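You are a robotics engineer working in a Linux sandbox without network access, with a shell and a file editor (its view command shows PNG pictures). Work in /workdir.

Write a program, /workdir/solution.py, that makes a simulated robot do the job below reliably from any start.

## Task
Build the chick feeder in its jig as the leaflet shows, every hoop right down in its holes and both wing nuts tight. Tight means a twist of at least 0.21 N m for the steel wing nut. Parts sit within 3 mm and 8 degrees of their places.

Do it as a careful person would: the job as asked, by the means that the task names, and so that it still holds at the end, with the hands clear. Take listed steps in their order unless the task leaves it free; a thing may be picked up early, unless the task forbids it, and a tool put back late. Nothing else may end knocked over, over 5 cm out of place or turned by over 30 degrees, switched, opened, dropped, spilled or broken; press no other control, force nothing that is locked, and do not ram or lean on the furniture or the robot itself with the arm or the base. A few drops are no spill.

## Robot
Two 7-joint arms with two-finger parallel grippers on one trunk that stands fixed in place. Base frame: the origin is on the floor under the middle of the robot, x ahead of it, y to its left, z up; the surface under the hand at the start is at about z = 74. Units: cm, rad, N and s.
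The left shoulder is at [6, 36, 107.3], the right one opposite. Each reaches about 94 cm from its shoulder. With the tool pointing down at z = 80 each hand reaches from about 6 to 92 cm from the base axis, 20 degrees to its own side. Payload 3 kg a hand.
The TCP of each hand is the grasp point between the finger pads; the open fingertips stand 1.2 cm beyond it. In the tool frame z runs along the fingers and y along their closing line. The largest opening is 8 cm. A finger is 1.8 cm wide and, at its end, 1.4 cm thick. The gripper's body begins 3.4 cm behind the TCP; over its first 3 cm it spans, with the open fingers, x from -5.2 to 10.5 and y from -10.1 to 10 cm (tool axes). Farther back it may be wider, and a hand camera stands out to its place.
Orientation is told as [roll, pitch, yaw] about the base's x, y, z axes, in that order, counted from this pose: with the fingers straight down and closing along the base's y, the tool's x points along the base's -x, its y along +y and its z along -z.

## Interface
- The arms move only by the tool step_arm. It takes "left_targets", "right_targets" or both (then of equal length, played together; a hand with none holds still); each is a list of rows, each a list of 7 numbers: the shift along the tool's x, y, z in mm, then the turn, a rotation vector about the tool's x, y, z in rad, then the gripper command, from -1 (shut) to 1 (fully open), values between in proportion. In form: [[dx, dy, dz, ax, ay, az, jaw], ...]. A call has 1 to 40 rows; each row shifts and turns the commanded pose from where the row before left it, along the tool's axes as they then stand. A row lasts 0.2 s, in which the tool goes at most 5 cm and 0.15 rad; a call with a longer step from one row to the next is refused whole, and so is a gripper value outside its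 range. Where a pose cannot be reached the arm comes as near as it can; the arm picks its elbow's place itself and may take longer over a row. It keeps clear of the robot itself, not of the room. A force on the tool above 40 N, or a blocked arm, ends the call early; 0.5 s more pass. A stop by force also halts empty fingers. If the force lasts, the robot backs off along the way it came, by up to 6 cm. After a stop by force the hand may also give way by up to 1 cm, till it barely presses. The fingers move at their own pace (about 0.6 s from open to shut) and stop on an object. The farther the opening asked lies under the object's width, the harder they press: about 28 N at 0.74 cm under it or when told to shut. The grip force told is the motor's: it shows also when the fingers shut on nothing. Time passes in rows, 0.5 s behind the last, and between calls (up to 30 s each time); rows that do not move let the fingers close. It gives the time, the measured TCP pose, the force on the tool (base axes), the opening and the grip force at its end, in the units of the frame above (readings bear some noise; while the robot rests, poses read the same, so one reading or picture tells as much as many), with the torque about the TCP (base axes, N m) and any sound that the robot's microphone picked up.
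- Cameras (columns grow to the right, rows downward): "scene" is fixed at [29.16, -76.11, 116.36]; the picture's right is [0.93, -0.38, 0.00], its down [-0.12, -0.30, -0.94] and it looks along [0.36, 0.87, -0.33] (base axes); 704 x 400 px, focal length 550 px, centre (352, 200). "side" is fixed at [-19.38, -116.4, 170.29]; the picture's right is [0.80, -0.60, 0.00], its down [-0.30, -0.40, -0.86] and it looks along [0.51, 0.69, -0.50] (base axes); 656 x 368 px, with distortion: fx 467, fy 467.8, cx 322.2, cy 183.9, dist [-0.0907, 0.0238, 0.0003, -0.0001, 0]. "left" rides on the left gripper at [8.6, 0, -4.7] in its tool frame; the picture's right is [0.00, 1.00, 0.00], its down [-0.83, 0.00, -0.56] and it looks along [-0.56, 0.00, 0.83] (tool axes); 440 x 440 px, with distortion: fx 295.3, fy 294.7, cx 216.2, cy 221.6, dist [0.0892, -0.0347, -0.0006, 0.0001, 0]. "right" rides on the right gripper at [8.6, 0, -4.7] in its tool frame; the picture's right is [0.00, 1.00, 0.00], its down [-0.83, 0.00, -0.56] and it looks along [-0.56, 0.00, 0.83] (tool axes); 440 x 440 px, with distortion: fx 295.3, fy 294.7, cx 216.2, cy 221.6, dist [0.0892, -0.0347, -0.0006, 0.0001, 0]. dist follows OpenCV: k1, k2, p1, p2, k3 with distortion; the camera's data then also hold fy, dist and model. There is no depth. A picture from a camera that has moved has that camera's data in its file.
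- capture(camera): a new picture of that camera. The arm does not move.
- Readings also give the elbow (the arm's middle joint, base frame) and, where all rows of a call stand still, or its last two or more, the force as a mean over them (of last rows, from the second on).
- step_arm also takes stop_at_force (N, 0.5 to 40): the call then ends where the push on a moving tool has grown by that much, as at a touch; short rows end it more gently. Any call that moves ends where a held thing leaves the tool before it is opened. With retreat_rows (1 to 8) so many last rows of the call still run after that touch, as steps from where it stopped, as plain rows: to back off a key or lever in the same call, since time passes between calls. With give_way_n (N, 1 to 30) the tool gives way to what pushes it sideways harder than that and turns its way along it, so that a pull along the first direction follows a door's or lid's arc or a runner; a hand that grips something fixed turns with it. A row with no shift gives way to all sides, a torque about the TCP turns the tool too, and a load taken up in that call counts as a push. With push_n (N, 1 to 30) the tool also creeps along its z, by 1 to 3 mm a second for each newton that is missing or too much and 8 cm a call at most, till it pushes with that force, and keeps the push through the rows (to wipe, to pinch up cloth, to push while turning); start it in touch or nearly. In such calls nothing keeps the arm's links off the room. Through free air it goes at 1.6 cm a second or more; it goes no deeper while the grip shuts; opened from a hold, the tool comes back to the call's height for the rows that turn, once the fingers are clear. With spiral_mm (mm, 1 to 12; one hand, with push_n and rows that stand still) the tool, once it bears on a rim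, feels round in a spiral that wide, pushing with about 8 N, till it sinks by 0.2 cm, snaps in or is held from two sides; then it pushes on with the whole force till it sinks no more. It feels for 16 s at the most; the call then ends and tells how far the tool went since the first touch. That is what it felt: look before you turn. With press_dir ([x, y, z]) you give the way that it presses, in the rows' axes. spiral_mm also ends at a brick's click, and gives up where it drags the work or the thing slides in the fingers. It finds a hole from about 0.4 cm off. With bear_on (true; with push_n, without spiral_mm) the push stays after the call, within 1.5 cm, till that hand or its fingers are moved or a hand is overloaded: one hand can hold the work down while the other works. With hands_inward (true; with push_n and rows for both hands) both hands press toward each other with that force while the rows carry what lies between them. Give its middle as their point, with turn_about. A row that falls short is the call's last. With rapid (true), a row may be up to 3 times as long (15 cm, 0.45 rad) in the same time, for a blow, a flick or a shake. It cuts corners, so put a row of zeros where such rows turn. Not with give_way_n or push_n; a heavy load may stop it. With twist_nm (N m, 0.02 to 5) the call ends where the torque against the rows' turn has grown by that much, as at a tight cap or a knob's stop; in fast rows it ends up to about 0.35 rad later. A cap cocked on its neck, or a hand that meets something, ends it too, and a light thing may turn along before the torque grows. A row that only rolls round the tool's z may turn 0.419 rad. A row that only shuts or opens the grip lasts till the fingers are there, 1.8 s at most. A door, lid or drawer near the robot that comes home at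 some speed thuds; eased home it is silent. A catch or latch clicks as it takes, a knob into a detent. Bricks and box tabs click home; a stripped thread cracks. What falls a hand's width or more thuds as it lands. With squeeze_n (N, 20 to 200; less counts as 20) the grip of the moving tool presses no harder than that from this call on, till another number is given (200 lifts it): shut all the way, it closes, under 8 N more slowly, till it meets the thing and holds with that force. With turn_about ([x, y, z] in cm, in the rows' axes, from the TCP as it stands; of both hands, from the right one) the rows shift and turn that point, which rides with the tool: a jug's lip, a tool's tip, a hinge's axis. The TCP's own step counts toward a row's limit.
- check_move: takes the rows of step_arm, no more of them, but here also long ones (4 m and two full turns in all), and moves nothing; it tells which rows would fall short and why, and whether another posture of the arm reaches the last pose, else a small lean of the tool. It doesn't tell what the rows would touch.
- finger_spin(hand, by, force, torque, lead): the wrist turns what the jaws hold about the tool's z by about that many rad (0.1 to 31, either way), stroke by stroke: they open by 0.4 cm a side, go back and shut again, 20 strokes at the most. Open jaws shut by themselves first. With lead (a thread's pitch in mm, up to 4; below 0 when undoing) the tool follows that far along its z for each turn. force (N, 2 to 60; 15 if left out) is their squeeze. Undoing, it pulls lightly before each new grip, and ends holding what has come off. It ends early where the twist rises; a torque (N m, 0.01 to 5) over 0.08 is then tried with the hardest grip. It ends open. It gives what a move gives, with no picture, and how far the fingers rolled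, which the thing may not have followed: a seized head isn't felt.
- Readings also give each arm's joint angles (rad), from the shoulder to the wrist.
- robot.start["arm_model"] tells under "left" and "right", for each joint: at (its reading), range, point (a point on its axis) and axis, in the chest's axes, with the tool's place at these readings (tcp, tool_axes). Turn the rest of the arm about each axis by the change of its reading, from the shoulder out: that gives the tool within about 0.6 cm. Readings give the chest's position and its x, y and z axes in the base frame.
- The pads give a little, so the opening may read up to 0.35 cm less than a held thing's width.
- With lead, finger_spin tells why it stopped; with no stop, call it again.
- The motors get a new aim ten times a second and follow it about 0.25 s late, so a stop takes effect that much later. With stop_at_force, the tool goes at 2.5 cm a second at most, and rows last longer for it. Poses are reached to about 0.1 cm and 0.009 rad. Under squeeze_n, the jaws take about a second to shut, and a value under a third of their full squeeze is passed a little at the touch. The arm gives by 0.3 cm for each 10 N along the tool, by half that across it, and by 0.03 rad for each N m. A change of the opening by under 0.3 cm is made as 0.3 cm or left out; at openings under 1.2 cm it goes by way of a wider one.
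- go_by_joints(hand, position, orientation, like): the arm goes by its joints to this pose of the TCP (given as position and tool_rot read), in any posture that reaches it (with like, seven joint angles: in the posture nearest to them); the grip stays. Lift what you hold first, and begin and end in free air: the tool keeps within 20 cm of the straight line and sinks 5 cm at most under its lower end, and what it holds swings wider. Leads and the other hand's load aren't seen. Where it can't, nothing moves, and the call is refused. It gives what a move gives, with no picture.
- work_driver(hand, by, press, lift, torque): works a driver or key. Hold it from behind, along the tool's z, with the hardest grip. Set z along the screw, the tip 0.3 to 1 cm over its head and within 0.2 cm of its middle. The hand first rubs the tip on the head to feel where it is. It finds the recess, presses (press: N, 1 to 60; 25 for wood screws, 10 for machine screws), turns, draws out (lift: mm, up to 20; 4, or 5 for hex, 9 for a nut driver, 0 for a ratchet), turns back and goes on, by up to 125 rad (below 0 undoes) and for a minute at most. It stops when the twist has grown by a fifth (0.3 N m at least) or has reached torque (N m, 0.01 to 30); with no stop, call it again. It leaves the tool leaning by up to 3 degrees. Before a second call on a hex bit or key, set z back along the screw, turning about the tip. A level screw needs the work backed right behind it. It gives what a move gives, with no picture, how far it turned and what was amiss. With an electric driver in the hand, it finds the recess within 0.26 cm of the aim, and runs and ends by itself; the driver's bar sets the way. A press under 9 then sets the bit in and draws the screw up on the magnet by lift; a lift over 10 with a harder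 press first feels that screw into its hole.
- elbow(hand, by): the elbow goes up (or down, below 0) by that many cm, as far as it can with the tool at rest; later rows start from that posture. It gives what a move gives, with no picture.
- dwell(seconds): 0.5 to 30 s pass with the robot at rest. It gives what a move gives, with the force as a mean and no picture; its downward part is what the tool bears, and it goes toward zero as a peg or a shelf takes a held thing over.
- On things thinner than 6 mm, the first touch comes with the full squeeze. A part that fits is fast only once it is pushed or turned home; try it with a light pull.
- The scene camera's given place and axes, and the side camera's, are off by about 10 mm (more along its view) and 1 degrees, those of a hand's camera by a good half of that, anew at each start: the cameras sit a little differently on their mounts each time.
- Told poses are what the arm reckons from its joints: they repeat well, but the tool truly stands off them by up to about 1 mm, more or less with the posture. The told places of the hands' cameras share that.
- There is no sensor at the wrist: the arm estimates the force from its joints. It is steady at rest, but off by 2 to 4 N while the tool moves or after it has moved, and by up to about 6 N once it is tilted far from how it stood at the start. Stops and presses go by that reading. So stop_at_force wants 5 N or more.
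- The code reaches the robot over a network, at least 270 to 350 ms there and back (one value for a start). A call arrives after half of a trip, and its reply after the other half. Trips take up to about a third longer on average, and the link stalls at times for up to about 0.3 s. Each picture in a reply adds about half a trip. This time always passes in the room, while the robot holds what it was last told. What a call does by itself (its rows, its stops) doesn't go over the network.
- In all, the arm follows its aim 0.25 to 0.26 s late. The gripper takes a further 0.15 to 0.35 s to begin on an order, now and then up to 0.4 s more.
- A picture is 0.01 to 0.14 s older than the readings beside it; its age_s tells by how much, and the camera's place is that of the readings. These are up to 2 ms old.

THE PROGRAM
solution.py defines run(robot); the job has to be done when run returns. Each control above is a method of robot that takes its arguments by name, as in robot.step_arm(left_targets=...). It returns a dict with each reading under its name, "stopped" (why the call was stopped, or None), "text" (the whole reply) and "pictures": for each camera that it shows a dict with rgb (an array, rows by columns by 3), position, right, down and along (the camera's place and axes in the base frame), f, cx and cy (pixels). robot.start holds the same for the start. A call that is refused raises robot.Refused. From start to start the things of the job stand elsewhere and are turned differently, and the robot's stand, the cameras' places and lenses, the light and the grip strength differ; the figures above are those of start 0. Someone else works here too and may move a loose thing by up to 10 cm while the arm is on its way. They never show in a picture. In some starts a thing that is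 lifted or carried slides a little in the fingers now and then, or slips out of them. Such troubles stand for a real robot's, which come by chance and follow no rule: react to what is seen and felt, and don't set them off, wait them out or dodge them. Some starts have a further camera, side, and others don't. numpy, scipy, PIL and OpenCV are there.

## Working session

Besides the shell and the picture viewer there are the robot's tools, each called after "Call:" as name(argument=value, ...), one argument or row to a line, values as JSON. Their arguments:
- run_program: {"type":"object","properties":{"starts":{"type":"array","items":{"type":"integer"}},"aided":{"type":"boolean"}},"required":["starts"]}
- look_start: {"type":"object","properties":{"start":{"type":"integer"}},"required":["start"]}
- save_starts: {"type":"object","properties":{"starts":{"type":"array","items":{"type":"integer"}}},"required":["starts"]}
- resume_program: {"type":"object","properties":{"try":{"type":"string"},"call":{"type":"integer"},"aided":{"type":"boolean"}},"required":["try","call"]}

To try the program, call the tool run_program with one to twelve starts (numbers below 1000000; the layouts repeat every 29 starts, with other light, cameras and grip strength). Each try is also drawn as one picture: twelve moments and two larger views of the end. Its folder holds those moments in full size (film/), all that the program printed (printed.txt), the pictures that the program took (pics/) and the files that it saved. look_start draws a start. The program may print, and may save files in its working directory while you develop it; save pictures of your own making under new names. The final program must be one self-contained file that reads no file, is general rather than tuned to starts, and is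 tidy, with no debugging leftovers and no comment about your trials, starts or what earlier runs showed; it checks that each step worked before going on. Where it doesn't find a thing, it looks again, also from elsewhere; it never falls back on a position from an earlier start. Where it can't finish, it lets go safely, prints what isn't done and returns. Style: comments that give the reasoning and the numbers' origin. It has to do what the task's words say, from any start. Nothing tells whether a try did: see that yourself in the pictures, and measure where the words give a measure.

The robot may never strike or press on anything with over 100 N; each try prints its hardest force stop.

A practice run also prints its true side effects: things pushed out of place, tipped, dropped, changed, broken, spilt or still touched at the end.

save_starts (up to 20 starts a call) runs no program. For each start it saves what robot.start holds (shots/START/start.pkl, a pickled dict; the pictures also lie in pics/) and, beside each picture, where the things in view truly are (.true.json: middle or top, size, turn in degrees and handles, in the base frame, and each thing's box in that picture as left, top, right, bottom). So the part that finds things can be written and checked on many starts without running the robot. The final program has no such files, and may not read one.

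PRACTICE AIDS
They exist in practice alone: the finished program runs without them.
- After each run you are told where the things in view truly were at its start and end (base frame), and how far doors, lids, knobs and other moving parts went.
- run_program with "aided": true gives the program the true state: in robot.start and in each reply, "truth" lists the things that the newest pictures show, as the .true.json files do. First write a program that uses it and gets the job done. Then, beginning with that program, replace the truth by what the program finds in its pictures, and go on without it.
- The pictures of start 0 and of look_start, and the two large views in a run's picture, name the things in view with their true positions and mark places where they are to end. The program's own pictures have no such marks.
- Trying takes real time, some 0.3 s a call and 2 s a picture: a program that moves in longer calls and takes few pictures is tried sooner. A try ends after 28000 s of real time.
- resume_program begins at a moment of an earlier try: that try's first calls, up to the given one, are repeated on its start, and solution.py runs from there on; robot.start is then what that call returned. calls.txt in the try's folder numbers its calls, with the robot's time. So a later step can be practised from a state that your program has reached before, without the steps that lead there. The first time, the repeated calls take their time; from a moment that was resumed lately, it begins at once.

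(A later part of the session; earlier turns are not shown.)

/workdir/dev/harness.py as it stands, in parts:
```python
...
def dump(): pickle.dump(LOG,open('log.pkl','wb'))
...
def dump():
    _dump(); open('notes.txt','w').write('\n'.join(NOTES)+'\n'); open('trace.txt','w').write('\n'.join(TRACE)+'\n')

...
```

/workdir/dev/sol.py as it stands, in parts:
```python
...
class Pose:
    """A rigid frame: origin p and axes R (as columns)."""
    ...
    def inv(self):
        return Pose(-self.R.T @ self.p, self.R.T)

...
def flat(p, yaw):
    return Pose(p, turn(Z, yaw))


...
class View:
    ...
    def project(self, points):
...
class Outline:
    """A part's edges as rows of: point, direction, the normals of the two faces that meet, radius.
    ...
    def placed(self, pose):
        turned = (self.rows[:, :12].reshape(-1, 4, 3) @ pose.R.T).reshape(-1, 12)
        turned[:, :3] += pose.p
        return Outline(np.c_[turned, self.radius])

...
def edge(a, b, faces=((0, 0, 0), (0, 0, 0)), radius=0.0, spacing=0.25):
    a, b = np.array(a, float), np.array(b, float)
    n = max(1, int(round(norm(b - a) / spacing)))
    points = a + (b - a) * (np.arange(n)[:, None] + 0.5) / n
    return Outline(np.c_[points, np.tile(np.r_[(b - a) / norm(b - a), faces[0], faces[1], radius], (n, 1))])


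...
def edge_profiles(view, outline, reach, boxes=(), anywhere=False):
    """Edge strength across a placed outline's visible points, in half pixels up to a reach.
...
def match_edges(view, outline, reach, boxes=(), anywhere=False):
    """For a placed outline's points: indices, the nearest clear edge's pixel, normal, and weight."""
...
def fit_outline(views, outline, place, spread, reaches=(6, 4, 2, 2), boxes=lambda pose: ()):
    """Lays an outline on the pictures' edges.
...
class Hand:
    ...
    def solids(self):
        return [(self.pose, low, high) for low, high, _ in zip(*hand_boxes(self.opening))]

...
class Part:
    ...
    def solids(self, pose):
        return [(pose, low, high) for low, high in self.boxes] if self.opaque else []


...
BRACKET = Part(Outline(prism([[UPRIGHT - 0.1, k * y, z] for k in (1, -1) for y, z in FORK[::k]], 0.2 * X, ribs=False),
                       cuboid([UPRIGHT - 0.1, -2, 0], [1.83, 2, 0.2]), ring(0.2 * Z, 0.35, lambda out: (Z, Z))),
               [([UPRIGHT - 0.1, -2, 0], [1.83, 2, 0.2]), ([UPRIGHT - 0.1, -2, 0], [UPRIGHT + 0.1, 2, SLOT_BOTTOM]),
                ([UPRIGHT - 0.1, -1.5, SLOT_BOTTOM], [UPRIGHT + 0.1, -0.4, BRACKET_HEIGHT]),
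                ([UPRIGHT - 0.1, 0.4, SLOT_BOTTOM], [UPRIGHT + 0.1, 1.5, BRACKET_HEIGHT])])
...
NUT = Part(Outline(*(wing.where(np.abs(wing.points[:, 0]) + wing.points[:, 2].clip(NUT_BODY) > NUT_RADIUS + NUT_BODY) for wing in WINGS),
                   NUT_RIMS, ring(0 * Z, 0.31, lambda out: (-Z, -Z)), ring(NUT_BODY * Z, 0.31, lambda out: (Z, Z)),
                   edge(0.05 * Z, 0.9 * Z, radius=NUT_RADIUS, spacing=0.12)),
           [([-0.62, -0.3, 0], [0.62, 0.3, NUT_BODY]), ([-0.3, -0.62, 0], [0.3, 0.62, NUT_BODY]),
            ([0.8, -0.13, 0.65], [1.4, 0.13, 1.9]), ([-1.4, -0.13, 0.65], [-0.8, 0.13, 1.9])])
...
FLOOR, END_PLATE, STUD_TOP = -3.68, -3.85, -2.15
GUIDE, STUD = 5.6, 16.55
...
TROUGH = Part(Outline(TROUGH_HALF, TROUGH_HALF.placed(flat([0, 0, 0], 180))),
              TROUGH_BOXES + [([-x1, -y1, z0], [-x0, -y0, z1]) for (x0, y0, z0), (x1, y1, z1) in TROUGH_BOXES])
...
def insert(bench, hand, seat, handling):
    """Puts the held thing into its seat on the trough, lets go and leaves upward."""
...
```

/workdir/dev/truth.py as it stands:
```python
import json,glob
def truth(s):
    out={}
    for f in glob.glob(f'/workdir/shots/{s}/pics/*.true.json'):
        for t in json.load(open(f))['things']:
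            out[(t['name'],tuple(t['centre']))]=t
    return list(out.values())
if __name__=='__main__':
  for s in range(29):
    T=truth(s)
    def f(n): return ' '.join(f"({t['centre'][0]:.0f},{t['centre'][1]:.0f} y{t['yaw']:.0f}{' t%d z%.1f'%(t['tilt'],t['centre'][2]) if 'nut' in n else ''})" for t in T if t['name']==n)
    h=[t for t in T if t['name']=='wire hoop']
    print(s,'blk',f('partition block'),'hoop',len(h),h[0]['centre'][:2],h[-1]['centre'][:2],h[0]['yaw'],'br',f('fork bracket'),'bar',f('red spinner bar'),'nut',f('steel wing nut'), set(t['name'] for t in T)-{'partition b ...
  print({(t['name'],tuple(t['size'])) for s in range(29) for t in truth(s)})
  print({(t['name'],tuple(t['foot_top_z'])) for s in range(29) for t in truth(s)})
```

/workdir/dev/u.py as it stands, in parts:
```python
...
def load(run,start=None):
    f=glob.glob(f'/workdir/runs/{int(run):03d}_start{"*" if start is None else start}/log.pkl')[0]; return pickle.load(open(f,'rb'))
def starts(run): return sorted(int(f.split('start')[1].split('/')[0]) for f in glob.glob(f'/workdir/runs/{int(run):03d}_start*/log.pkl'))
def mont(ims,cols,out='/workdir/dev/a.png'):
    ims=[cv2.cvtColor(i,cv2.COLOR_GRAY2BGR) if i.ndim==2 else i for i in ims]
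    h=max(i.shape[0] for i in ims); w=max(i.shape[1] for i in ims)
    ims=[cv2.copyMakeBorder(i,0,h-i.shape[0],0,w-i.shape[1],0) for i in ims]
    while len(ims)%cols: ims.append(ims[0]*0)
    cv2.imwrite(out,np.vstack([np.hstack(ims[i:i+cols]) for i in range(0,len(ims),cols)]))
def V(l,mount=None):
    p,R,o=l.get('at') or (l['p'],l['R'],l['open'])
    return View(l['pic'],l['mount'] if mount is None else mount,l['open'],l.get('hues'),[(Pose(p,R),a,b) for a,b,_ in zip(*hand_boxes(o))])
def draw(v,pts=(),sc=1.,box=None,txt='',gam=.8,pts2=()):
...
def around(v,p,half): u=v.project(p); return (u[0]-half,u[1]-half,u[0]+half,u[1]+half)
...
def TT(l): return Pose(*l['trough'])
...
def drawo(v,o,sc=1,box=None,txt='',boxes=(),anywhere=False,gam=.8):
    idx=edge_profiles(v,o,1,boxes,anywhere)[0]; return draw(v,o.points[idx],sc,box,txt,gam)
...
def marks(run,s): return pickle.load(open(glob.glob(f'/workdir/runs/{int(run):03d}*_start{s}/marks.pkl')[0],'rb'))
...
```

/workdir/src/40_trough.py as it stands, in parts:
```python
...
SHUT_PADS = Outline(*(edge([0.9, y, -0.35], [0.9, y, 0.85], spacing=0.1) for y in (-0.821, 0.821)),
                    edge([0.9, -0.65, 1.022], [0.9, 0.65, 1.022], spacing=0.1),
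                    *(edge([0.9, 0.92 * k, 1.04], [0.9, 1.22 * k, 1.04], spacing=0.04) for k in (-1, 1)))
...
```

View /workdir/dev/a.png

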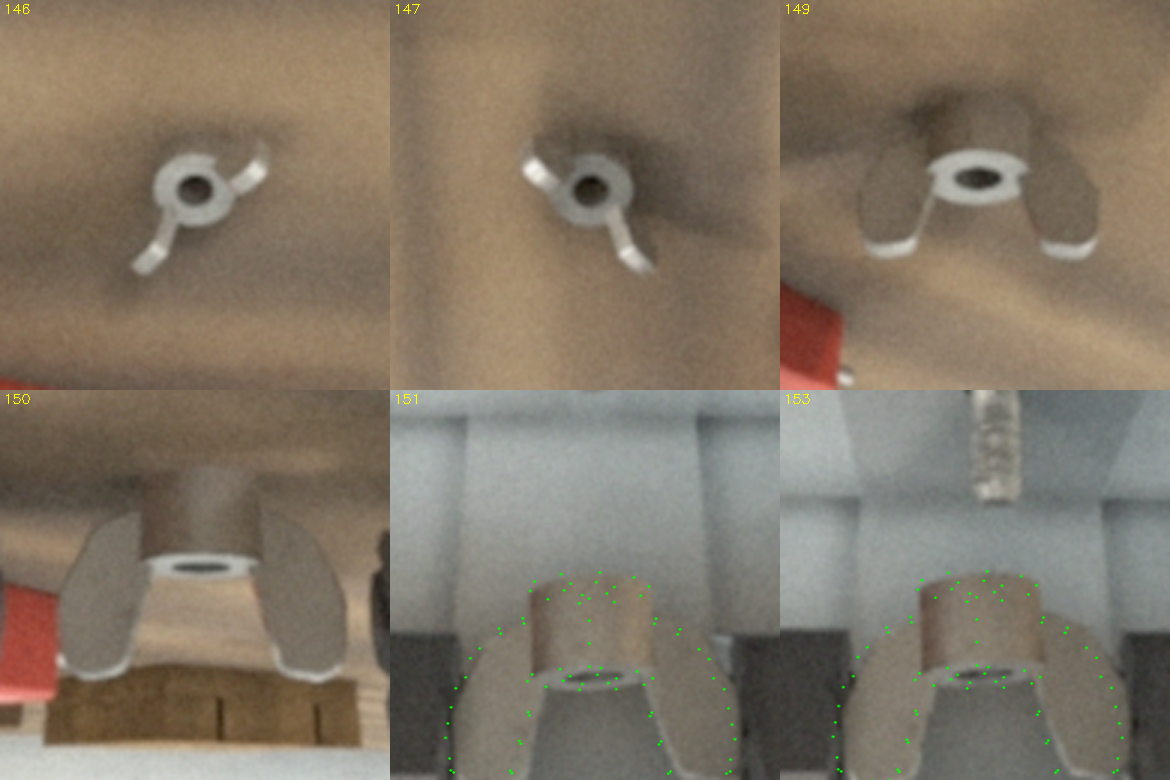

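```bash
cd /workdir; cat dev/t3.py; python - <<'E'
import sys; sys.path.insert(0,'dev')
from u import *
for s in starts(36):
    L=load(36,s); M=marks(36,s)[1]
    t=[t for t in L[8]['truth'] if 'trough' in t['name']]
    print(s,[ (np.round(h['mount'][:3],2),np.round(np.degrees(h['mount'][3:]),2),np.round(h['trough'][0],2)) for h in M['hands']],[(x['centre'],x['yaw']) for x in t])
E
```

```text
from u import *
import sol
class H:
    pass
def recal(run,s,side):
    L=[l for l in load(run,s) if l['side']==side and l['tag']=='calibrate']
    h=H(); h.sign=1; it=iter(L)
    def look():
        l=next(it); h.pose=Pose(l['p'],l['R']); return V(l,np.zeros(6))
    h.look=look; h.follow=lambda p:None; h.swing=lambda g:None
    calibrate(h,flat([60,0,79.35],90))
    return h
if __name__=='__main__':
  for run in (26,30):
    for s in starts(run):
      hs=[recal(run,s,side) for side in ('left','right')]
      print(s,*['z %.2f'%(h.trough.p[2]-79.35) for h in hs],np.round(hs[0].trough.p-hs[1].trough.p,2))
124 [(array([-0.09, -0.28,  0.04]), array([-0.43, -0.21,  0.26]), array([64.05, -1.93, 79.31])), (array([0.18, 0.1 , 0.59]), array([-1.23,  0.03, -0.15]), array([64.  , -1.97, 79.31]))] [([53.3, 16.1, 77.2], -128.0), ([50.8, 12.9, 77.2], -128.0), ([64.0, -2.0, 77.3], -90.0)]
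125 [(array([-0.19, -0.23, -0.41]), array([-0.18, -0.16, -0.11]), array([59.11, -7.01, 79.43])), (array([-0.32, -0.58, -0.46]), array([-0.04, -0.38,  0.26]), array([59.04, -6.99, 79.33]))] [([57.0, 26.2, 77.2], -83.0), ([57.5, 22.3, 77.2], -83.0), ([59.0, -7.0, 77.3], -90.0)]
126 [(array([-0.2 ,  0.7 , -0.95]), array([-0.05,  0.37,  0.44]), array([59.  ,  3.02, 79.27])), (array([ 0.04, -0.41, -0.27]), array([-0.14, -0.4 , -0.2 ]), array([58.93,  2.97, 79.29]))] [([61.5, 39.0, 77.2], -110.0), ([60.1, 35.2, 77.2], -110.0), ([59.0, 3.0, 77.3], -90.0)]
127 [(array([ 0.05, -0.2 , -0.36]), array([ 0.46, -0.29,  0.43]), array([ 59.04, -12.06,  79.56])), (array([-0.57, -0.07,  0.21]), array([-0.23,  0.51, -0.07]), array([ 59.07, -12.07,  79.45]))] [([54.2, 24.6, 77.2], -93.0), ([53.9, 20.6, 77.2], -93.0), ([59.0, -12.0, 77.3], -90.0)]
128 [(array([-0.2 ,  0.26, -0.82]), array([-0.67,  0.13,  0.92]), array([59.02, -7.14, 79.22])), (array([0.1 , 0.02, 1.17]), array([0.2 , 0.  , 0.16]), array([59.05, -7.01, 79.35]))] [([57.1, 25.6, 77.2], -126.0), ([54.7, 22.4, 77.2], -126.0), ([59.0, -7.0, 77.3], -90.0)]
129 [(array([ 0.31, -0.35,  0.16]), array([-0.43, -0.44,  0.2 ]), array([59.05, -2.  , 79.35])), (array([-0.02,  0.35, -0.31]), array([-0.59,  0.38,  0.24]), array([59.06, -2.  , 79.33]))] [([48.2, 19.5, 77.2], -111.0), ([46.8, 15.8, 77.2], -111.0), ([59.0, -2.0, 77.3], -90.0)]
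130 [(array([0.03, 0.73, 0.64]), array([ 0.26,  0.73, -0.1 ]), array([63.92,  3.04, 79.32])), (array([-0.07, -0.46, -0.94]), array([ 0.04, -0.58,  0.13]), array([63.97,  3.01, 79.38]))] [([69.4, 38.9, 77.2], -118.0), ([67.6, 35.3, 77.2], -118.0), ([64.0, 3.0, 77.3], -90.0)]
131 [(array([0.4 , 0.11, 0.19]), array([ 0.25, -0.66, -0.99]), array([58.96,  2.97, 79.38])), (array([-0.11, -0.55,  0.7 ]), array([-0.54,  0.34, -0.18]), array([59.05,  2.96, 79.36]))] [([48.5, 25.4, 77.2], -91.0), ([48.5, 21.4, 77.2], -91.0), ([59.0, 3.0, 77.3], -90.0)]
132 [(array([-0.27,  0.15, -0.5 ]), array([0.07, 0.1 , 0.04]), array([58.9 , -7.01, 79.28])), (array([ 1.03,  0.14, -0.25]), array([ 0.75, -0.29,  0.24]), array([59.03, -7.02, 79.31]))] [([58.5, 25.9, 77.2], -63.0), ([60.3, 22.3, 77.2], -63.0), ([59.0, -7.0, 77.3], -90.0)]
133 [(array([ 0.46, -0.58,  0.1 ]), array([-0.05, -0.32, -1.03]), array([58.98, -7.06, 79.42])), (array([ 0.1 , -0.01,  0.99]), array([0.17, 0.08, 0.46]), array([59.  , -7.  , 79.32]))] [([55.4, 24.5, 77.2], -88.0), ([55.6, 20.5, 77.2], -88.0), ([59.0, -7.0, 77.3], -90.0)]
134 [(array([ 0.45,  0.33, -0.36]), array([-0.42,  0.34,  0.13]), array([58.96, -1.95, 79.46])), (array([-0.11, -0.64, -0.85]), array([-0.22,  0.19, -0.03]), array([59.  , -1.9 , 79.34]))] [([51.4, 26.5, 77.2], -103.0), ([50.5, 22.6, 77.2], -103.0), ([59.0, -2.0, 77.3], -90.0)]
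135 [(array([ 0.18, -0.3 ,  0.15]), array([ 0.09,  0.41, -0.58]), array([59.  , -1.93, 79.32])), (array([-0.54,  0.5 , -0.61]), array([-0.21,  0.53,  0.17]), array([59.03, -2.  , 79.33]))] [([55.8, 31.9, 77.2], -106.0), ([54.6, 28.1, 77.2], -106.0), ([59.0, -2.0, 77.3], -90.0)]
```

```bash
cd /workdir; python - <<'E'
import sys; sys.path.insert(0,'dev')
from u import *
L=load(36,125)
for i in list(range(147,157))+[170,180,190]:
    l=L[i]; t=[t for t in l['truth'] if 'nut' in t['name']][0]
    P=Pose(l['p'],l['R'])@Pose(*l['hold'][1:]) if l['hold'] else None
    print(i,l['side'],np.round(l['p'],2),'trough',np.round(l['trough'][0],2),'nut believed',P and np.round(P(Z),2),'true',t['centre'],t['tilt'],[x['centre'] for x in l['truth'] if x['name']=='feeder trough' or 'trough' in x['name']][-1:])
v=V(L[153]); T=TT(L[153])
ims=[drawo(v,TROUGH.outline.placed(T),2,boxes=TROUGH.solids(T)),drawo(V(L[150]),NUT.outline.placed(flat([40.1,7,74],-45)),2,anywhere=True)]
mont(ims,2)
E
grep "trough left" runs/036_start125/notes.txt | awk '$1>740 && $1<900' | head -20
```

```text
147 left [40.03  6.13 82.33] trough [59.14 -6.87 79.48] nut believed None true [40.1, 7.0, 75.0] 0 [[59.1, -6.9, 77.3]]
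148 left [44.43  2.78 82.54] trough [59.14 -6.87 79.48] nut believed None true [40.1, 7.0, 75.0] 0 [[59.1, -6.9, 77.3]]
149 left [40.21  6.97 79.51] trough [59.14 -6.87 79.48] nut believed None true [40.1, 7.0, 75.0] 0 [[59.1, -6.9, 77.3]]
150 left [39.94  6.67 75.88] trough [59.14 -6.87 79.48] nut believed None true [40.1, 7.0, 75.0] 0 [[59.1, -6.9, 77.3]]
151 left [59.1   9.87 81.62] trough [59.14 -6.87 79.48] nut believed [59.11  9.63 80.68] true [59.1, 9.5, 80.8] 3 [[59.1, -12.5, 78.1]]
152 left [58.96  9.84 80.09] trough [59.16 -6.87 79.47] nut believed [58.97  9.61 79.16] true [59.0, 9.5, 79.3] 4 [[59.1, -12.5, 78.1]]
153 left [58.91  9.92 80.01] trough [59.08 -6.88 79.54] nut believed [58.93  9.68 79.08] true [58.9, 9.6, 79.2] 3 [[59.1, -12.5, 78.1]]
154 left [58.84 10.   79.95] trough [59.05 -6.88 79.53] nut believed [58.86  9.76 79.  ] true [58.8, 9.7, 79.1] 4 [[59.1, -12.5, 78.1]]
155 left [58.9   9.77 80.06] trough [59.04 -6.88 79.54] nut believed [58.94  9.53 79.09] true [58.9, 9.4, 79.2] 3 [[59.1, -12.5, 78.1]]
156 left [58.84 10.11 80.  ] trough [59.04 -6.88 79.55] nut believed [58.88  9.87 79.06] true [58.8, 9.8, 79.1] 4 [[59.1, -12.5, 78.1]]
170 left [58.99 10.12 80.01] trough [58.99 -6.88 79.57] nut believed [59.04  9.89 79.09] true [58.9, 9.8, 79.1] 4 [[59.1, -12.6, 78.1]]
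180 left [58.78 10.26 79.98] trough [58.99 -6.88 79.55] nut believed [58.86 10.02 79.06] true [58.8, 9.9, 79.1] 4 [[59.1, -12.6, 78.1]]
190 left [58.82 10.03 79.99] trough [58.98 -6.88 79.55] nut believed [58.95  9.8  79.05] true [58.8, 9.7, 79.1] 5 [[59.1, -12.6, 78.1]]
 837 #151 trough left [ 0.01 -0.   -0.01] 0.16
 839 #152 trough left [-0.08 -0.    0.06] 0.13
 848 #153 trough left [-0.03 -0.   -0.  ] -0.09
 856 #154 trough left [-0.01 -0.    0.  ] -0.03
 864 #155 trough left [-0.   -0.    0.02] 0.03
 872 #156 trough left [-0.02 -0.    0.01] -0.09
 882 #157 trough left [-0.03 -0.   -0.01] -0.08
 890 #158 trough left [-0.01 -0.    0.01] -0.02
```

View /workdir/dev/a.png

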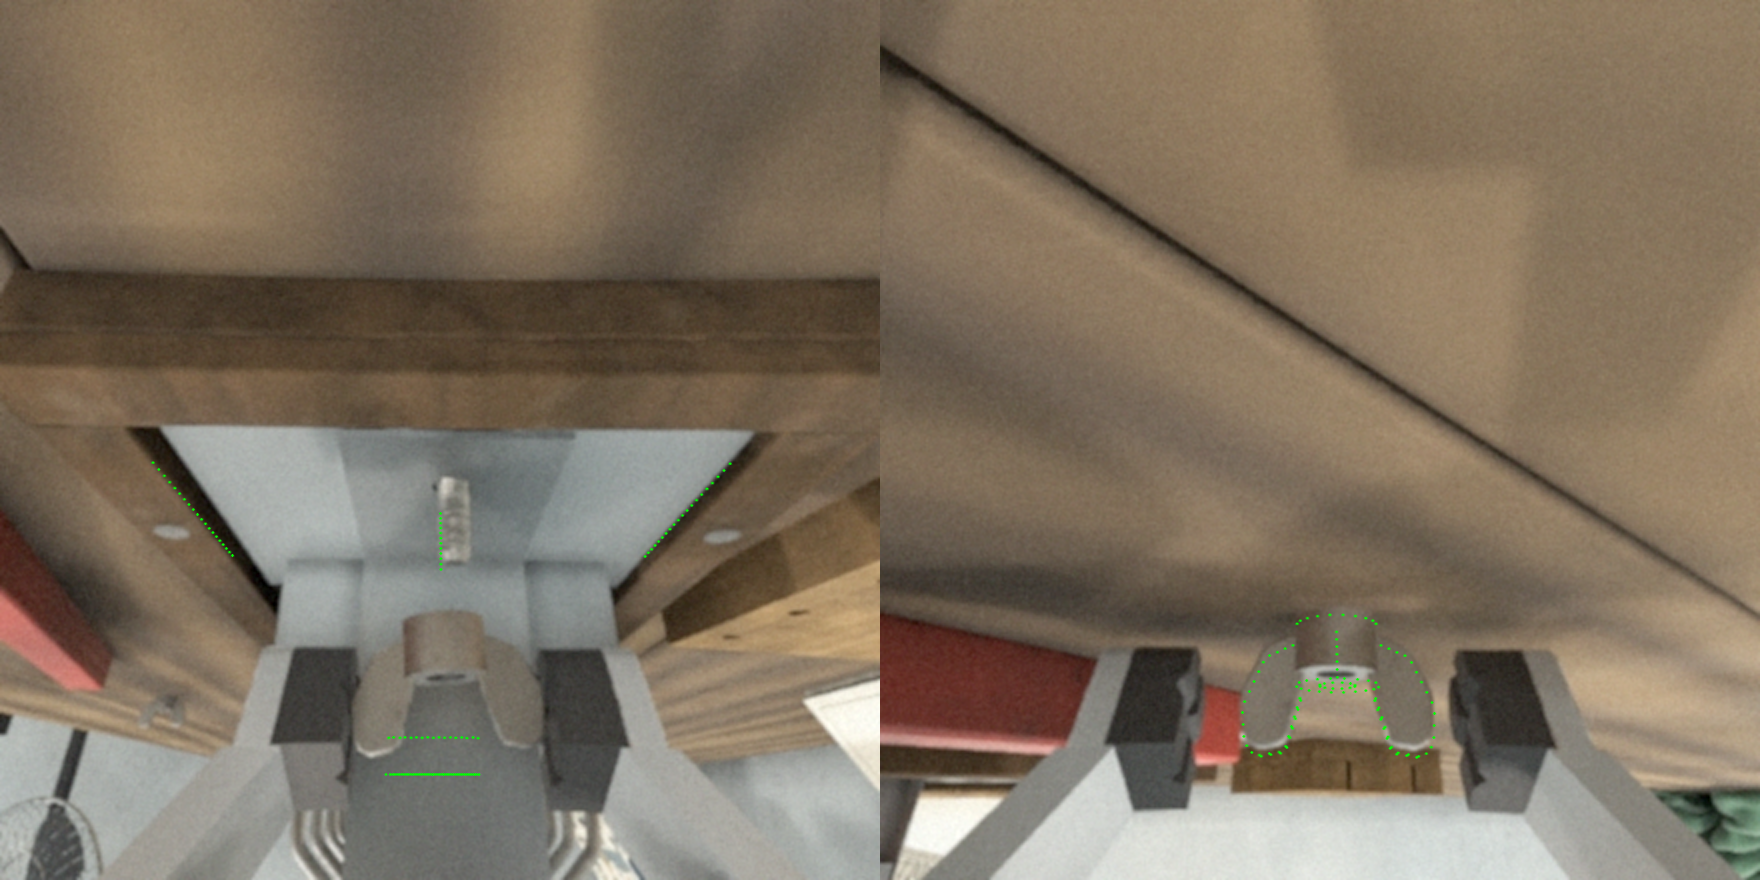

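```bash
cd /workdir; cat > dev/t7.py <<'E'
from u import *
def pads(run,s,side):
    L=[l for l in load(run,s) if l['side']==side]; C=[l for l in L if l['tag']=='calibrate']
    v=V(C[1],L[-1]['mount']); v.rgb=np.mean([c['pic']['rgb'] for c in C],axis=0).astype(np.uint8)
    P=SHUT_PADS.placed(Pose(C[1]['p'],C[1]['R']))
    i,pix,n,w=match_edges(v,P,3,anywhere=True); e=((v.project(P.points[i])-pix)*n).sum(1)
    return v,P,e,w
if __name__=='__main__':
  ims=[]
  for s,side in ((125,'left'),(125,'right'),(127,'left'),(127,'right'),(128,'left'),(133,'left')):
    v,P,e,w=pads(36,s,side); print(s,side,np.round(e,1)[::3])
    ims.append(draw(v,P.points,4,around(v,P.points.mean(0),55),f'{s} {side}',gam=.6))
  mont(ims,3)
E
cd dev; python t7.py
```

```text
125 left [ 0.1  0.2  0.3 -0.   0.  -0.  -0.  -0.1  0.1  0.1  0.2  0.5  0.3  0.3 -0.1 -0.1 -0.1]
125 right [-0.   0.3 -0.1  0.3 -0.1 -0.  -0.   0.1  0.1  0.2  0.1  0.  -0.  -0.3  0.3 -0.3 -0.4]
127 left [ 0.3 -0.1 -0.   0.1 -0.1 -0.1  0.  -0.  -0.2  0.1  0.2  0.3  0.2  0.   0.1 -0.  -0.3]
127 right [ 0.1 -0.1  0.3 -0.   0.3  0.1 -0.1 -0.1 -0.2  0.2 -0.  -0.1 -0.2 -0.1  0.1  0.2  0.4]
128 left [ 0.3 -0.   0.3 -0.1  0.1 -0.   0.   0.1 -0.3 -0.2  0.1  0.1 -0.  -0.1 -0.1  0.4 -0.4]
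133 left [-0.2 -0.   0.  -0.3  0.1  0.3 -0.  -0.1 -0.2 -0.3  0.3  0.3  0.   0.3  0.3  0.3  0.1]
```

View /workdir/dev/a.png

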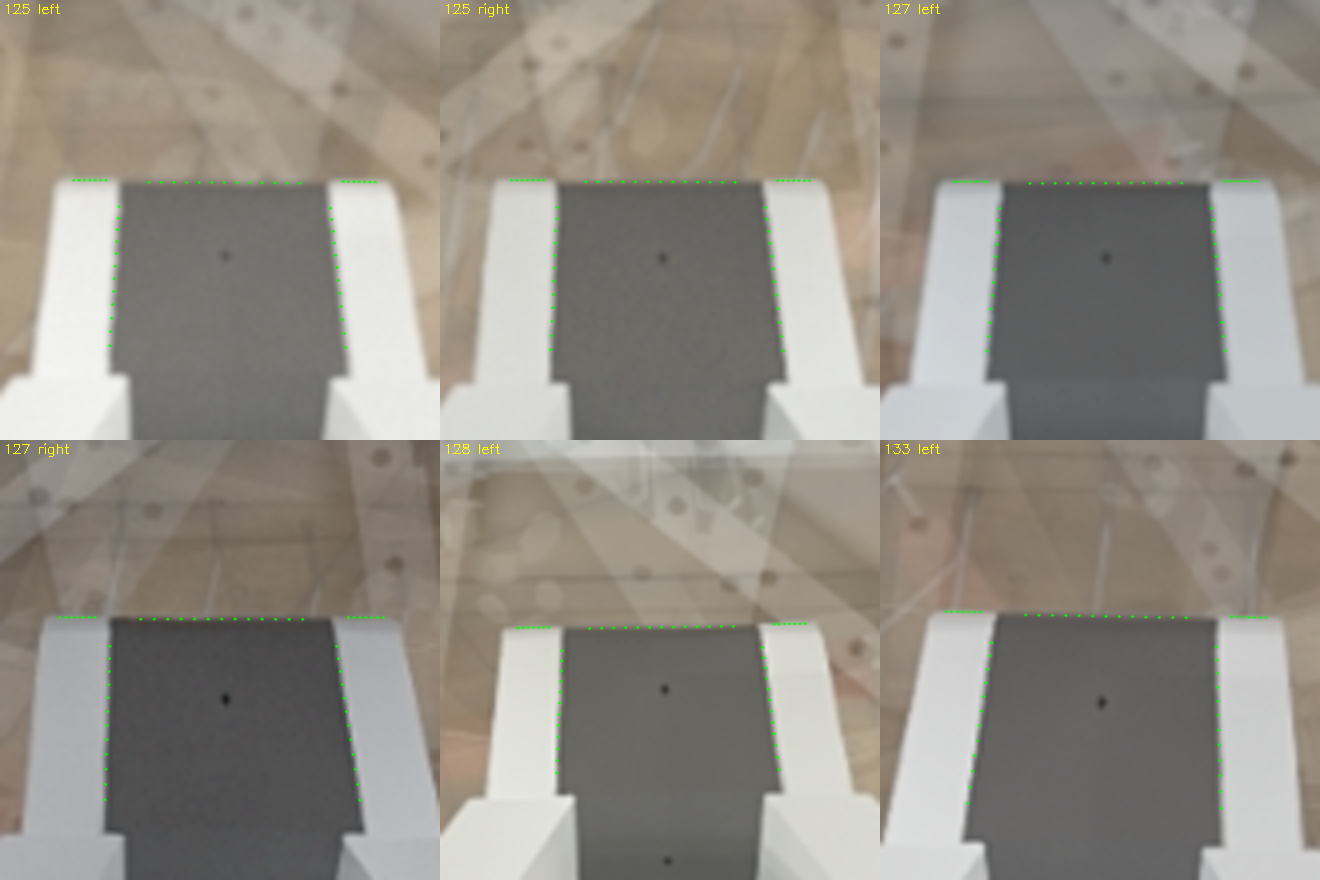

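```bash
cd /workdir/dev; cat > t8.py <<'E'
from u import *
import pickle
out=[]
for run in (31,36):
  for s in starts(run):
    L=load(run,s); prev=False
    for i,l in enumerate(L):
        now=l['tag']=='look_at_work' and l['hold'] and l['hold'][0]=='nut'
        if now and not prev and i+2<len(L): out.append((run,s,i,L[i:i+3]))
        prev=now
pickle.dump(out,open('/tmp/nutviews.pkl','wb'))
ims=[]
for run,s,i,(a,b,c) in out:
    v=V(b); T=TT(c); k=np.sign(T.inv()(b['p'])[0]); P=T([[k*STUD,y,z] for y in (-.3,.3) for z in np.arange(-3.65,-2.14,.25)])
    ims.append(draw(v,P,2,around(v,T([k*STUD,0,-2.2]),45),f'{s} {i}'))
print(len(ims)); mont(ims,9)
E
python t8.py
```

```text
37
```

View /workdir/dev/a.png

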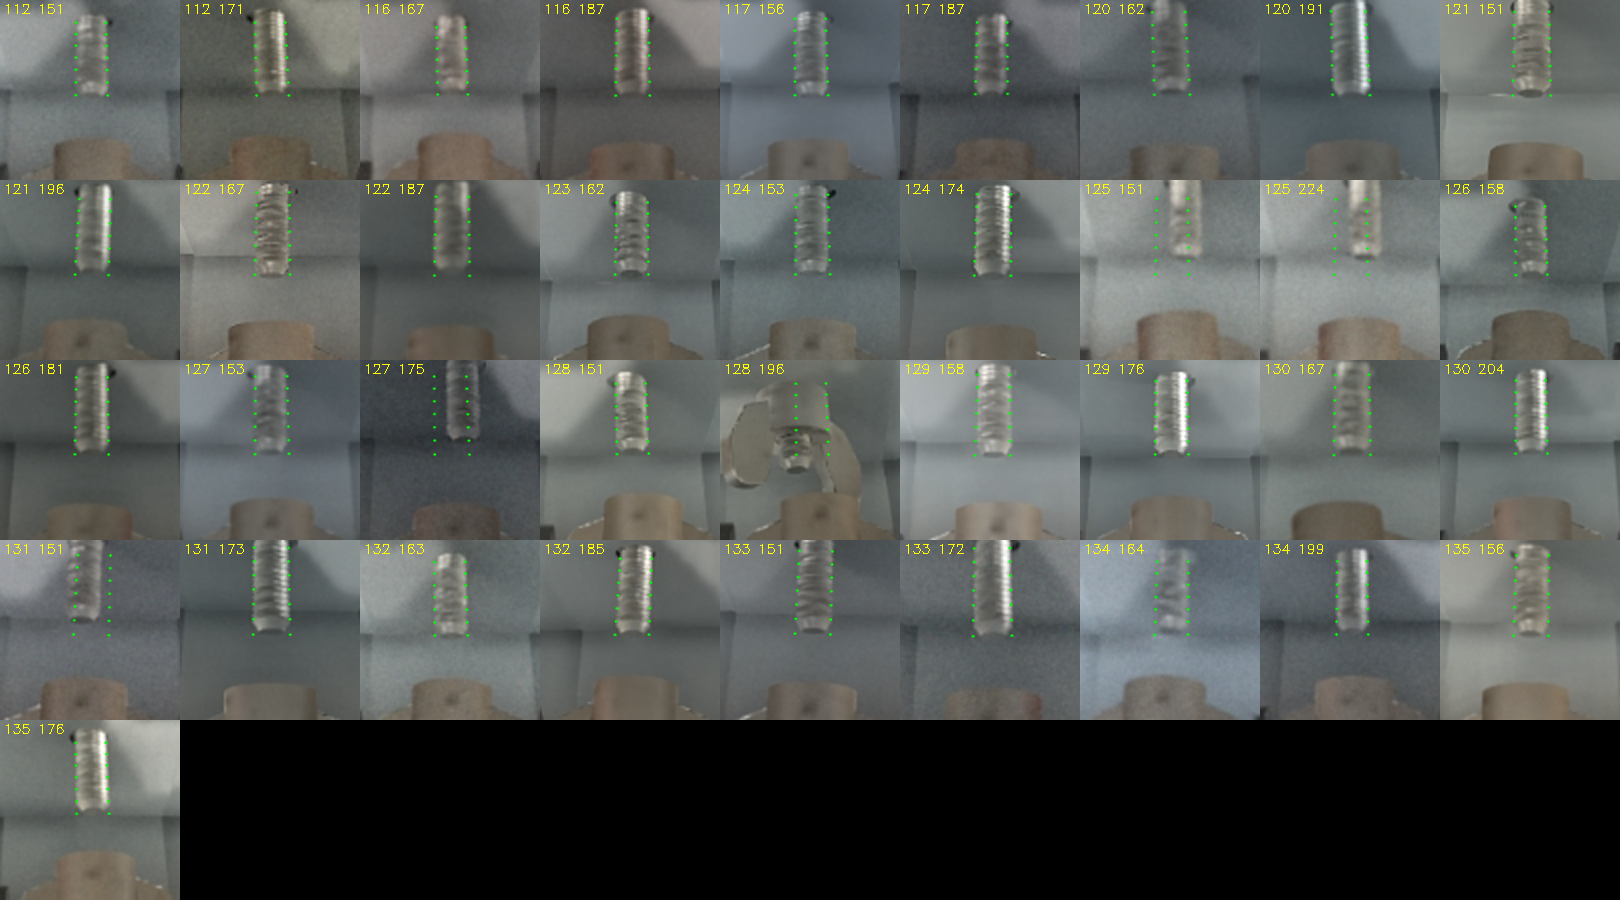

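```bash
cd /workdir/dev; cat > t9.py <<'E'
from u import *
import pickle,time
out=pickle.load(open('/tmp/nutviews.pkl','rb'))
STUDO=Outline(edge([STUD,0,-3.6],[STUD,0,-2.3],radius=0.3,spacing=0.04),edge([STUD-.1,-.15,STUD_TOP],[STUD-.1,.15,STUD_TOP],spacing=0.03))
O=Outline(TROUGH.outline,STUDO,STUDO.placed(flat([0,0,0],180)))
def loc(v,T,blk,O,dz,dy=0):
    G=T@Pose([0,dy,dz])
    place=lambda u: flat(G.p+u[:3],G.yaw+u[3])
    return fit_outline([v],O,place,np.array([0.2,0.2,0.03,0.5]),(5,3,2,1.5),lambda p:TROUGH.solids(p)+blk)
for run,s,i,(a,b,c) in out:
    if (s,i)==(128,196): continue
    T=TT(a); k=np.sign(T.inv()(a['p'])[0]); row=[]
    for l in (a,b):
      v=V(l); blk=NUT.solids(Pose(l['p'],l['R'])@Pose(*l['hold'][1:]))+BRACKET.solids(T@flat([k*STUD,0,END_PLATE],0 if k>0 else 180))
      fits=[loc(v,T,blk,O,dz) for dz in (0,-.2,.2)]
      row.append(' '.join('%.2f%s'%(sh,np.round(T.inv()(P([k*STUD,0,0]))-[k*STUD,0,0],2)) for P,sh in fits))
    print(s,i,'z%.2f'%T.p[2],' || '.join(row))
E
python t9.py | sed 's/  */ /g' | cut -c1-200
```

```text
112 151 z79.38 0.96[ 0.34 -0.09 -0.04] 0.98[ 0.11 -0.11 -0.15] 0.83[-0. -0.11 0.2 ] || 0.88[ 0.34 -0.08 -0.05] 0.94[ 0.13 -0.09 -0.12] 0.75[-0.01 -0.09 0.21]
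112 171 z79.28 0.99[-0.2 0.04 -0.01] 1.00[ 0.06 0.04 -0.14] 0.86[0.13 0.05 0.21] || 0.98[-0.22 0.03 0.01] 0.79[-0.32 0.01 -0.16] 0.84[-0.36 0.02 0.17]
116 167 z79.33 0.96[ 0.18 -0.12 -0.05] 0.94[ 0.33 -0.11 -0.14] 0.87[ 0.15 -0.12 0.21] || 0.93[ 0.14 -0.12 -0.06] 0.90[ 0.31 -0.11 -0.13] 0.76[ 0.03 -0.12 0.22]
116 187 z79.39 0.95[ 0.02 0.1 -0.07] 0.98[-0.19 0.1 -0.14] 0.81[-0.11 0.09 0.19] || 0.95[-0.06 0.09 -0.05] 0.97[-0.13 0.09 -0.15] 0.79[-0.01 0.1 0.29]
117 156 z79.34 0.97[-0. -0.04 -0.03] 0.98[ 0.14 -0.04 -0.12] 0.82[-0.05 -0.05 0.22] || 0.87[ 0.28 -0.04 -0.06] 0.95[ 0.2 -0.04 -0.09] 0.76[-0.06 -0.05 0.25]
117 187 z79.40 0.95[-0.08 -0. -0.04] 0.97[-0.24 0. -0.14] 0.83[-0.08 -0. 0.22] || 0.92[-0.33 -0.02 -0.03] 0.99[-0.08 -0.03 -0.14] 0.79[-0.06 -0.03 0.2 ]
120 162 z79.43 0.95[ 0.09 -0.09 -0.03] 0.97[ 0.2 -0.08 -0.12] 0.76[-0.09 -0.1 0.21] || 0.89[ 0.06 -0.08 0. ] 0.86[-0.13 -0.09 -0.16] 0.76[ 0.59 -0.05 0.16]
120 191 z79.26 0.99[-0.01 0.03 0.05] 0.67[ 0.02 0.03 -0.2 ] 0.98[0.19 0.05 0.11] || 0.99[-0.02 0.06 0.06] 0.60[ 0.11 0.06 -0.19] 0.99[-0.14 0.05 0.1 ]
121 151 z79.38 0.97[ 0.06 0.03 -0.07] 0.98[ 0.29 0.03 -0.14] 0.76[0.06 0.02 0.26] || 0.92[ 0.03 0.03 -0.09] 0.86[ 0.29 0.02 -0.12] 0.70[0.04 0.02 0.27]
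121 196 z79.43 0.98[-0.06 0.13 -0.09] 0.98[ 0.04 0.13 -0.15] 0.66[ 0.32 -0.06 0.19] || 0.95[-0.1 0.12 -0.09] 0.94[-0.29 0.13 -0.14] 0.79[-0.09 0.12 0.25]
122 167 z79.37 0.92[-0.15 0.01 -0.03] 0.95[ 0.11 0.02 -0.09] 0.78[0.36 0.02 0.19] || 0.87[-0.1 0.05 -0.03] 0.64[ 0.26 0.06 -0.2 ] 0.58[-0. 0.05 0.21]
122 187 z79.34 0.88[ 0.24 0.05 -0.07] 0.96[-0.11 0.05 -0.13] 0.85[-0.37 0.05 0.24] || 0.89[ 0.13 0.06 -0.08] 0.90[-0.35 0.05 -0.14] 0.76[0.01 0.06 0.26]
123 162 z79.22 0.98[-0.02 0.11 -0.01] 0.99[ 0.03 0.1 -0.18] 0.62[ 0.37 -0.05 0.22] || 0.87[ 0.28 0.12 -0.01] 0.93[ 0.04 0.13 -0.12] 0.50[ 0.25 -0.07 0.2 ]
124 153 z79.24 0.95[0.25 0.12 0. ] 0.97[-0.08 0.12 -0.16] 0.63[ 0.07 -0.03 0.19] || 0.87[0.26 0.13 0.01] 0.84[-0.26 0.13 -0.16] 0.75[-0. 0.13 0.2 ]
124 174 z79.29 0.97[ 0.01 0.14 -0.04] 1.00[-0.2 0.14 -0.1 ] 0.65[ 0.07 -0.06 0.23] || 0.92[-0.31 0.14 -0.04] 0.98[-0.16 0.13 -0.09] 0.63[0. 0.13 0.2 ]
125 151 z79.48 0.92[ 0.28 -0.12 -0.06] 0.94[ 0.04 -0.12 -0.19] 0.63[-0.16 -0.01 0.27] || 0.75[-0.03 -0.12 -0.03] 0.89[ 0.06 -0.11 -0.19] 0.70[ 0.13 -0.1 0.17]
125 224 z79.54 0.65[ 0.2 -0.02 0.01] 0.56[-0.13 0.08 -0.16] 0.51[-0.11 0.09 0.18] || 0.50[ 0.16 -0. 0.01] 0.44[ 0.14 0.02 -0.2 ] 0.52[-0.02 -0.16 0.19]
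126 158 z79.21 0.97[-0.1 0.13 0.01] 0.97[-0.08 0.12 -0.18] 0.97[0.16 0.12 0.16] || 0.86[0.26 0.13 0.01] 0.91[-0.13 0.12 -0.16] 0.56[ 0.15 -0.04 0.23]
126 181 z79.27 0.99[-0. 0.11 -0.03] 0.99[-0.11 0.11 -0.13] 0.81[0.23 0.12 0.21] || 0.91[-0.3 0.12 -0.04] 0.99[-0.15 0.12 -0.1 ] 0.77[-0.06 0.12 0.2 ]
127 153 z79.63 0.97[ 0.07 -0.11 -0.05] 0.96[ 0.24 -0.11 -0.11] 0.85[ 0.16 -0.11 0.19] || 0.89[ 0.07 -0.08 -0.04] 0.91[ 0.12 -0.07 -0.14] 0.72[-0. -0.08 0.26]
127 175 z79.45 0.61[-0.18 0.02 0.03] 0.68[-0.21 0.07 -0.2 ] 0.68[0.09 0.11 0.18] || 0.56[-0.2 -0.06 0.02] 0.98[-0.06 0.16 -0.18] 0.79[-0.32 0.14 0.24]
128 151 z79.24 0.96[ 0.06 -0.11 -0.06] 0.98[ 0.27 -0.1 -0.11] 0.64[-0.04 0.06 0.2 ] || 0.95[ 0.02 -0.09 -0.05] 0.97[ 0.22 -0.08 -0.1 ] 0.76[ 0.14 -0.09 0.19]
129 158 z79.35 0.95[ 0.31 -0.13 -0.04] 0.98[ 0.06 -0.13 -0.16] 0.59[-0.2 0.03 0.24] || 0.91[-0.08 -0.09 -0.05] 0.91[ 0.01 -0.1 -0.12] 0.72[ 0.05 -0.1 0.31]
129 176 z79.31 0.95[ 0.01 0.02 -0.05] 0.99[-0.14 0.02 -0.12] 0.85[0.03 0.02 0.2 ] || 0.92[-0.26 0.01 -0.06] 0.99[-0.13 0.01 -0.12] 0.71[0.01 0.01 0.22]
130 167 z79.31 0.95[0.08 0.01 0.01] 0.97[ 0.1 0.01 -0.18] 0.78[-0.14 0. 0.27] || 0.91[0.06 0.03 0.01] 0.92[ 0.07 0.03 -0.13] 0.68[-0.01 0.03 0.2 ]
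130 204 z79.38 0.98[-0.03 0.11 -0.06] 0.97[-0.17 0.11 -0.12] 0.71[0.19 0.01 0.19] || 0.97[-0.02 0.09 -0.05] 0.99[-0.19 0.09 -0.1 ] 0.74[-0. 0.09 0.2 ]
131 151 z79.35 0.87[ 0.1 0.14 -0.01] 0.94[ 0.13 0.14 -0.16] 0.75[-0.12 0.15 0.17] || 0.51[-0.07 0. -0. ] 0.89[ 0.05 0.18 -0.2 ] 0.69[0.02 0.16 0.17]
131 173 z79.35 0.99[-0.05 0.15 -0.04] 0.99[-0.15 0.14 -0.12] 0.55[-0.03 -0.09 0.22] || 0.93[-0.33 0.14 -0.03] 1.00[ 0.02 0.14 -0.13] 0.60[-0. 0.14 0.2 ]
132 163 z79.29 0.96[0.3 0.08 0.01] 0.96[-0.07 0.06 -0.19] 0.88[-0.04 0.06 0.18] || 0.87[0.26 0.08 0.01] 0.90[-0.17 0.07 -0.16] 0.83[0.4 0.09 0.18]
132 185 z79.33 0.99[ 0.11 0.14 -0.03] 0.96[-0.05 0.15 -0.12] 0.67[-0.03 0.03 0.16] || 0.99[-0.19 0.18 -0.04] 0.99[-0.07 0.17 -0.1 ] 0.51[ 0.05 -0.07 0.25]
133 151 z79.38 0.94[ 0.31 -0.01 -0.01] 0.97[ 0.03 -0.01 -0.15] 0.83[ 0.34 -0.02 0.17] || 0.86[-0.01 0.03 -0.02] 0.87[-0.08 0.02 -0.13] 0.66[ 0.58 -0. 0.16]
133 172 z79.28 0.99[ 0.07 0.06 -0.03] 0.98[-0.15 0.06 -0.08] 0.82[-0.06 0.06 0.2 ] || 0.92[-0.23 0.05 -0.06] 0.98[-0.16 0.05 -0.08] 0.65[-0.06 0.05 0.18]
134 164 z79.46 0.91[ 0.14 -0.02 -0.04] 0.91[ 0.28 -0.04 -0.16] 0.74[-0.02 -0.02 0.24] || 0.85[ 0.14 0.02 -0.05] 0.80[ 0.37 0.02 -0.1 ] 0.68[0.07 0.02 0.24]
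134 199 z79.35 0.99[-0.09 0.11 -0.07] 0.97[-0.26 0.11 -0.14] 0.60[ 0.16 -0.09 0.19] || 0.95[-0.1 0.1 -0.07] 0.91[-0.29 0.09 -0.12] 0.77[0.33 0.1 0.27]
135 156 z79.27 0.94[ 0.3 0.05 -0.01] 0.96[-0.04 0.05 -0.17] 0.72[-0.21 0.05 0.26] || 0.86[-0.01 0.08 -0.02] 0.88[ 0.16 0.08 -0.07] 0.62[0.03 0.08 0.24]
135 176 z79.33 0.97[-0.23 0.15 -0.03] 0.97[-0.08 0.15 -0.16] 0.64[ 0.25 -0.05 0.24] || 0.93[-0.27 0.14 -0.05] 0.99[-0.15 0.14 -0.11] 0.55[-0.14 -0.09 0.2 ]
```

```bash
cd /workdir/dev; cat > t10.py <<'E'
from u import *
L=load(36,129); ims=[]
for i in (176,177,178):
    l=L[i]; v=V(l); T=TT(L[i+1]); k=np.sign(T.inv()(l['p'])[0]); Bk=T@flat([k*STUD,0,END_PLATE],0 if k>0 else 180)
    blk=TROUGH.solids(T)+BRACKET.solids(Bk)
    idx=edge_profiles(v,TROUGH.outline.placed(T),1,blk)[0]; j=edge_profiles(v,BRACKET.outline.placed(Bk),1,blk)[0]
    ims.append(draw(v,T(TROUGH.outline.points[idx]),2,(50,150,390,440),str(i),pts2=Bk(BRACKET.outline.points[j])))
l=L[161]; v=V(l); T=TT(L[162]); k=1; Bk=T@flat([k*STUD,0,END_PLATE],0 if k>0 else 180);blk=TROUGH.solids(T)+BRACKET.solids(Bk)
idx=edge_profiles(v,TROUGH.outline.placed(T),1,blk)[0]; j=edge_profiles(v,BRACKET.outline.placed(Bk),1,blk)[0]
ims.append(draw(v,T(TROUGH.outline.points[idx]),2,(50,50,390,340),'161',pts2=Bk(BRACKET.outline.points[j])))
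ims[2]=draw(V(L[178]),TT(L[179])(TROUGH.outline.points),2,(50,50,390,340),'178')
mont(ims,2)
E
python t10.py
```

```text
(no output)
```

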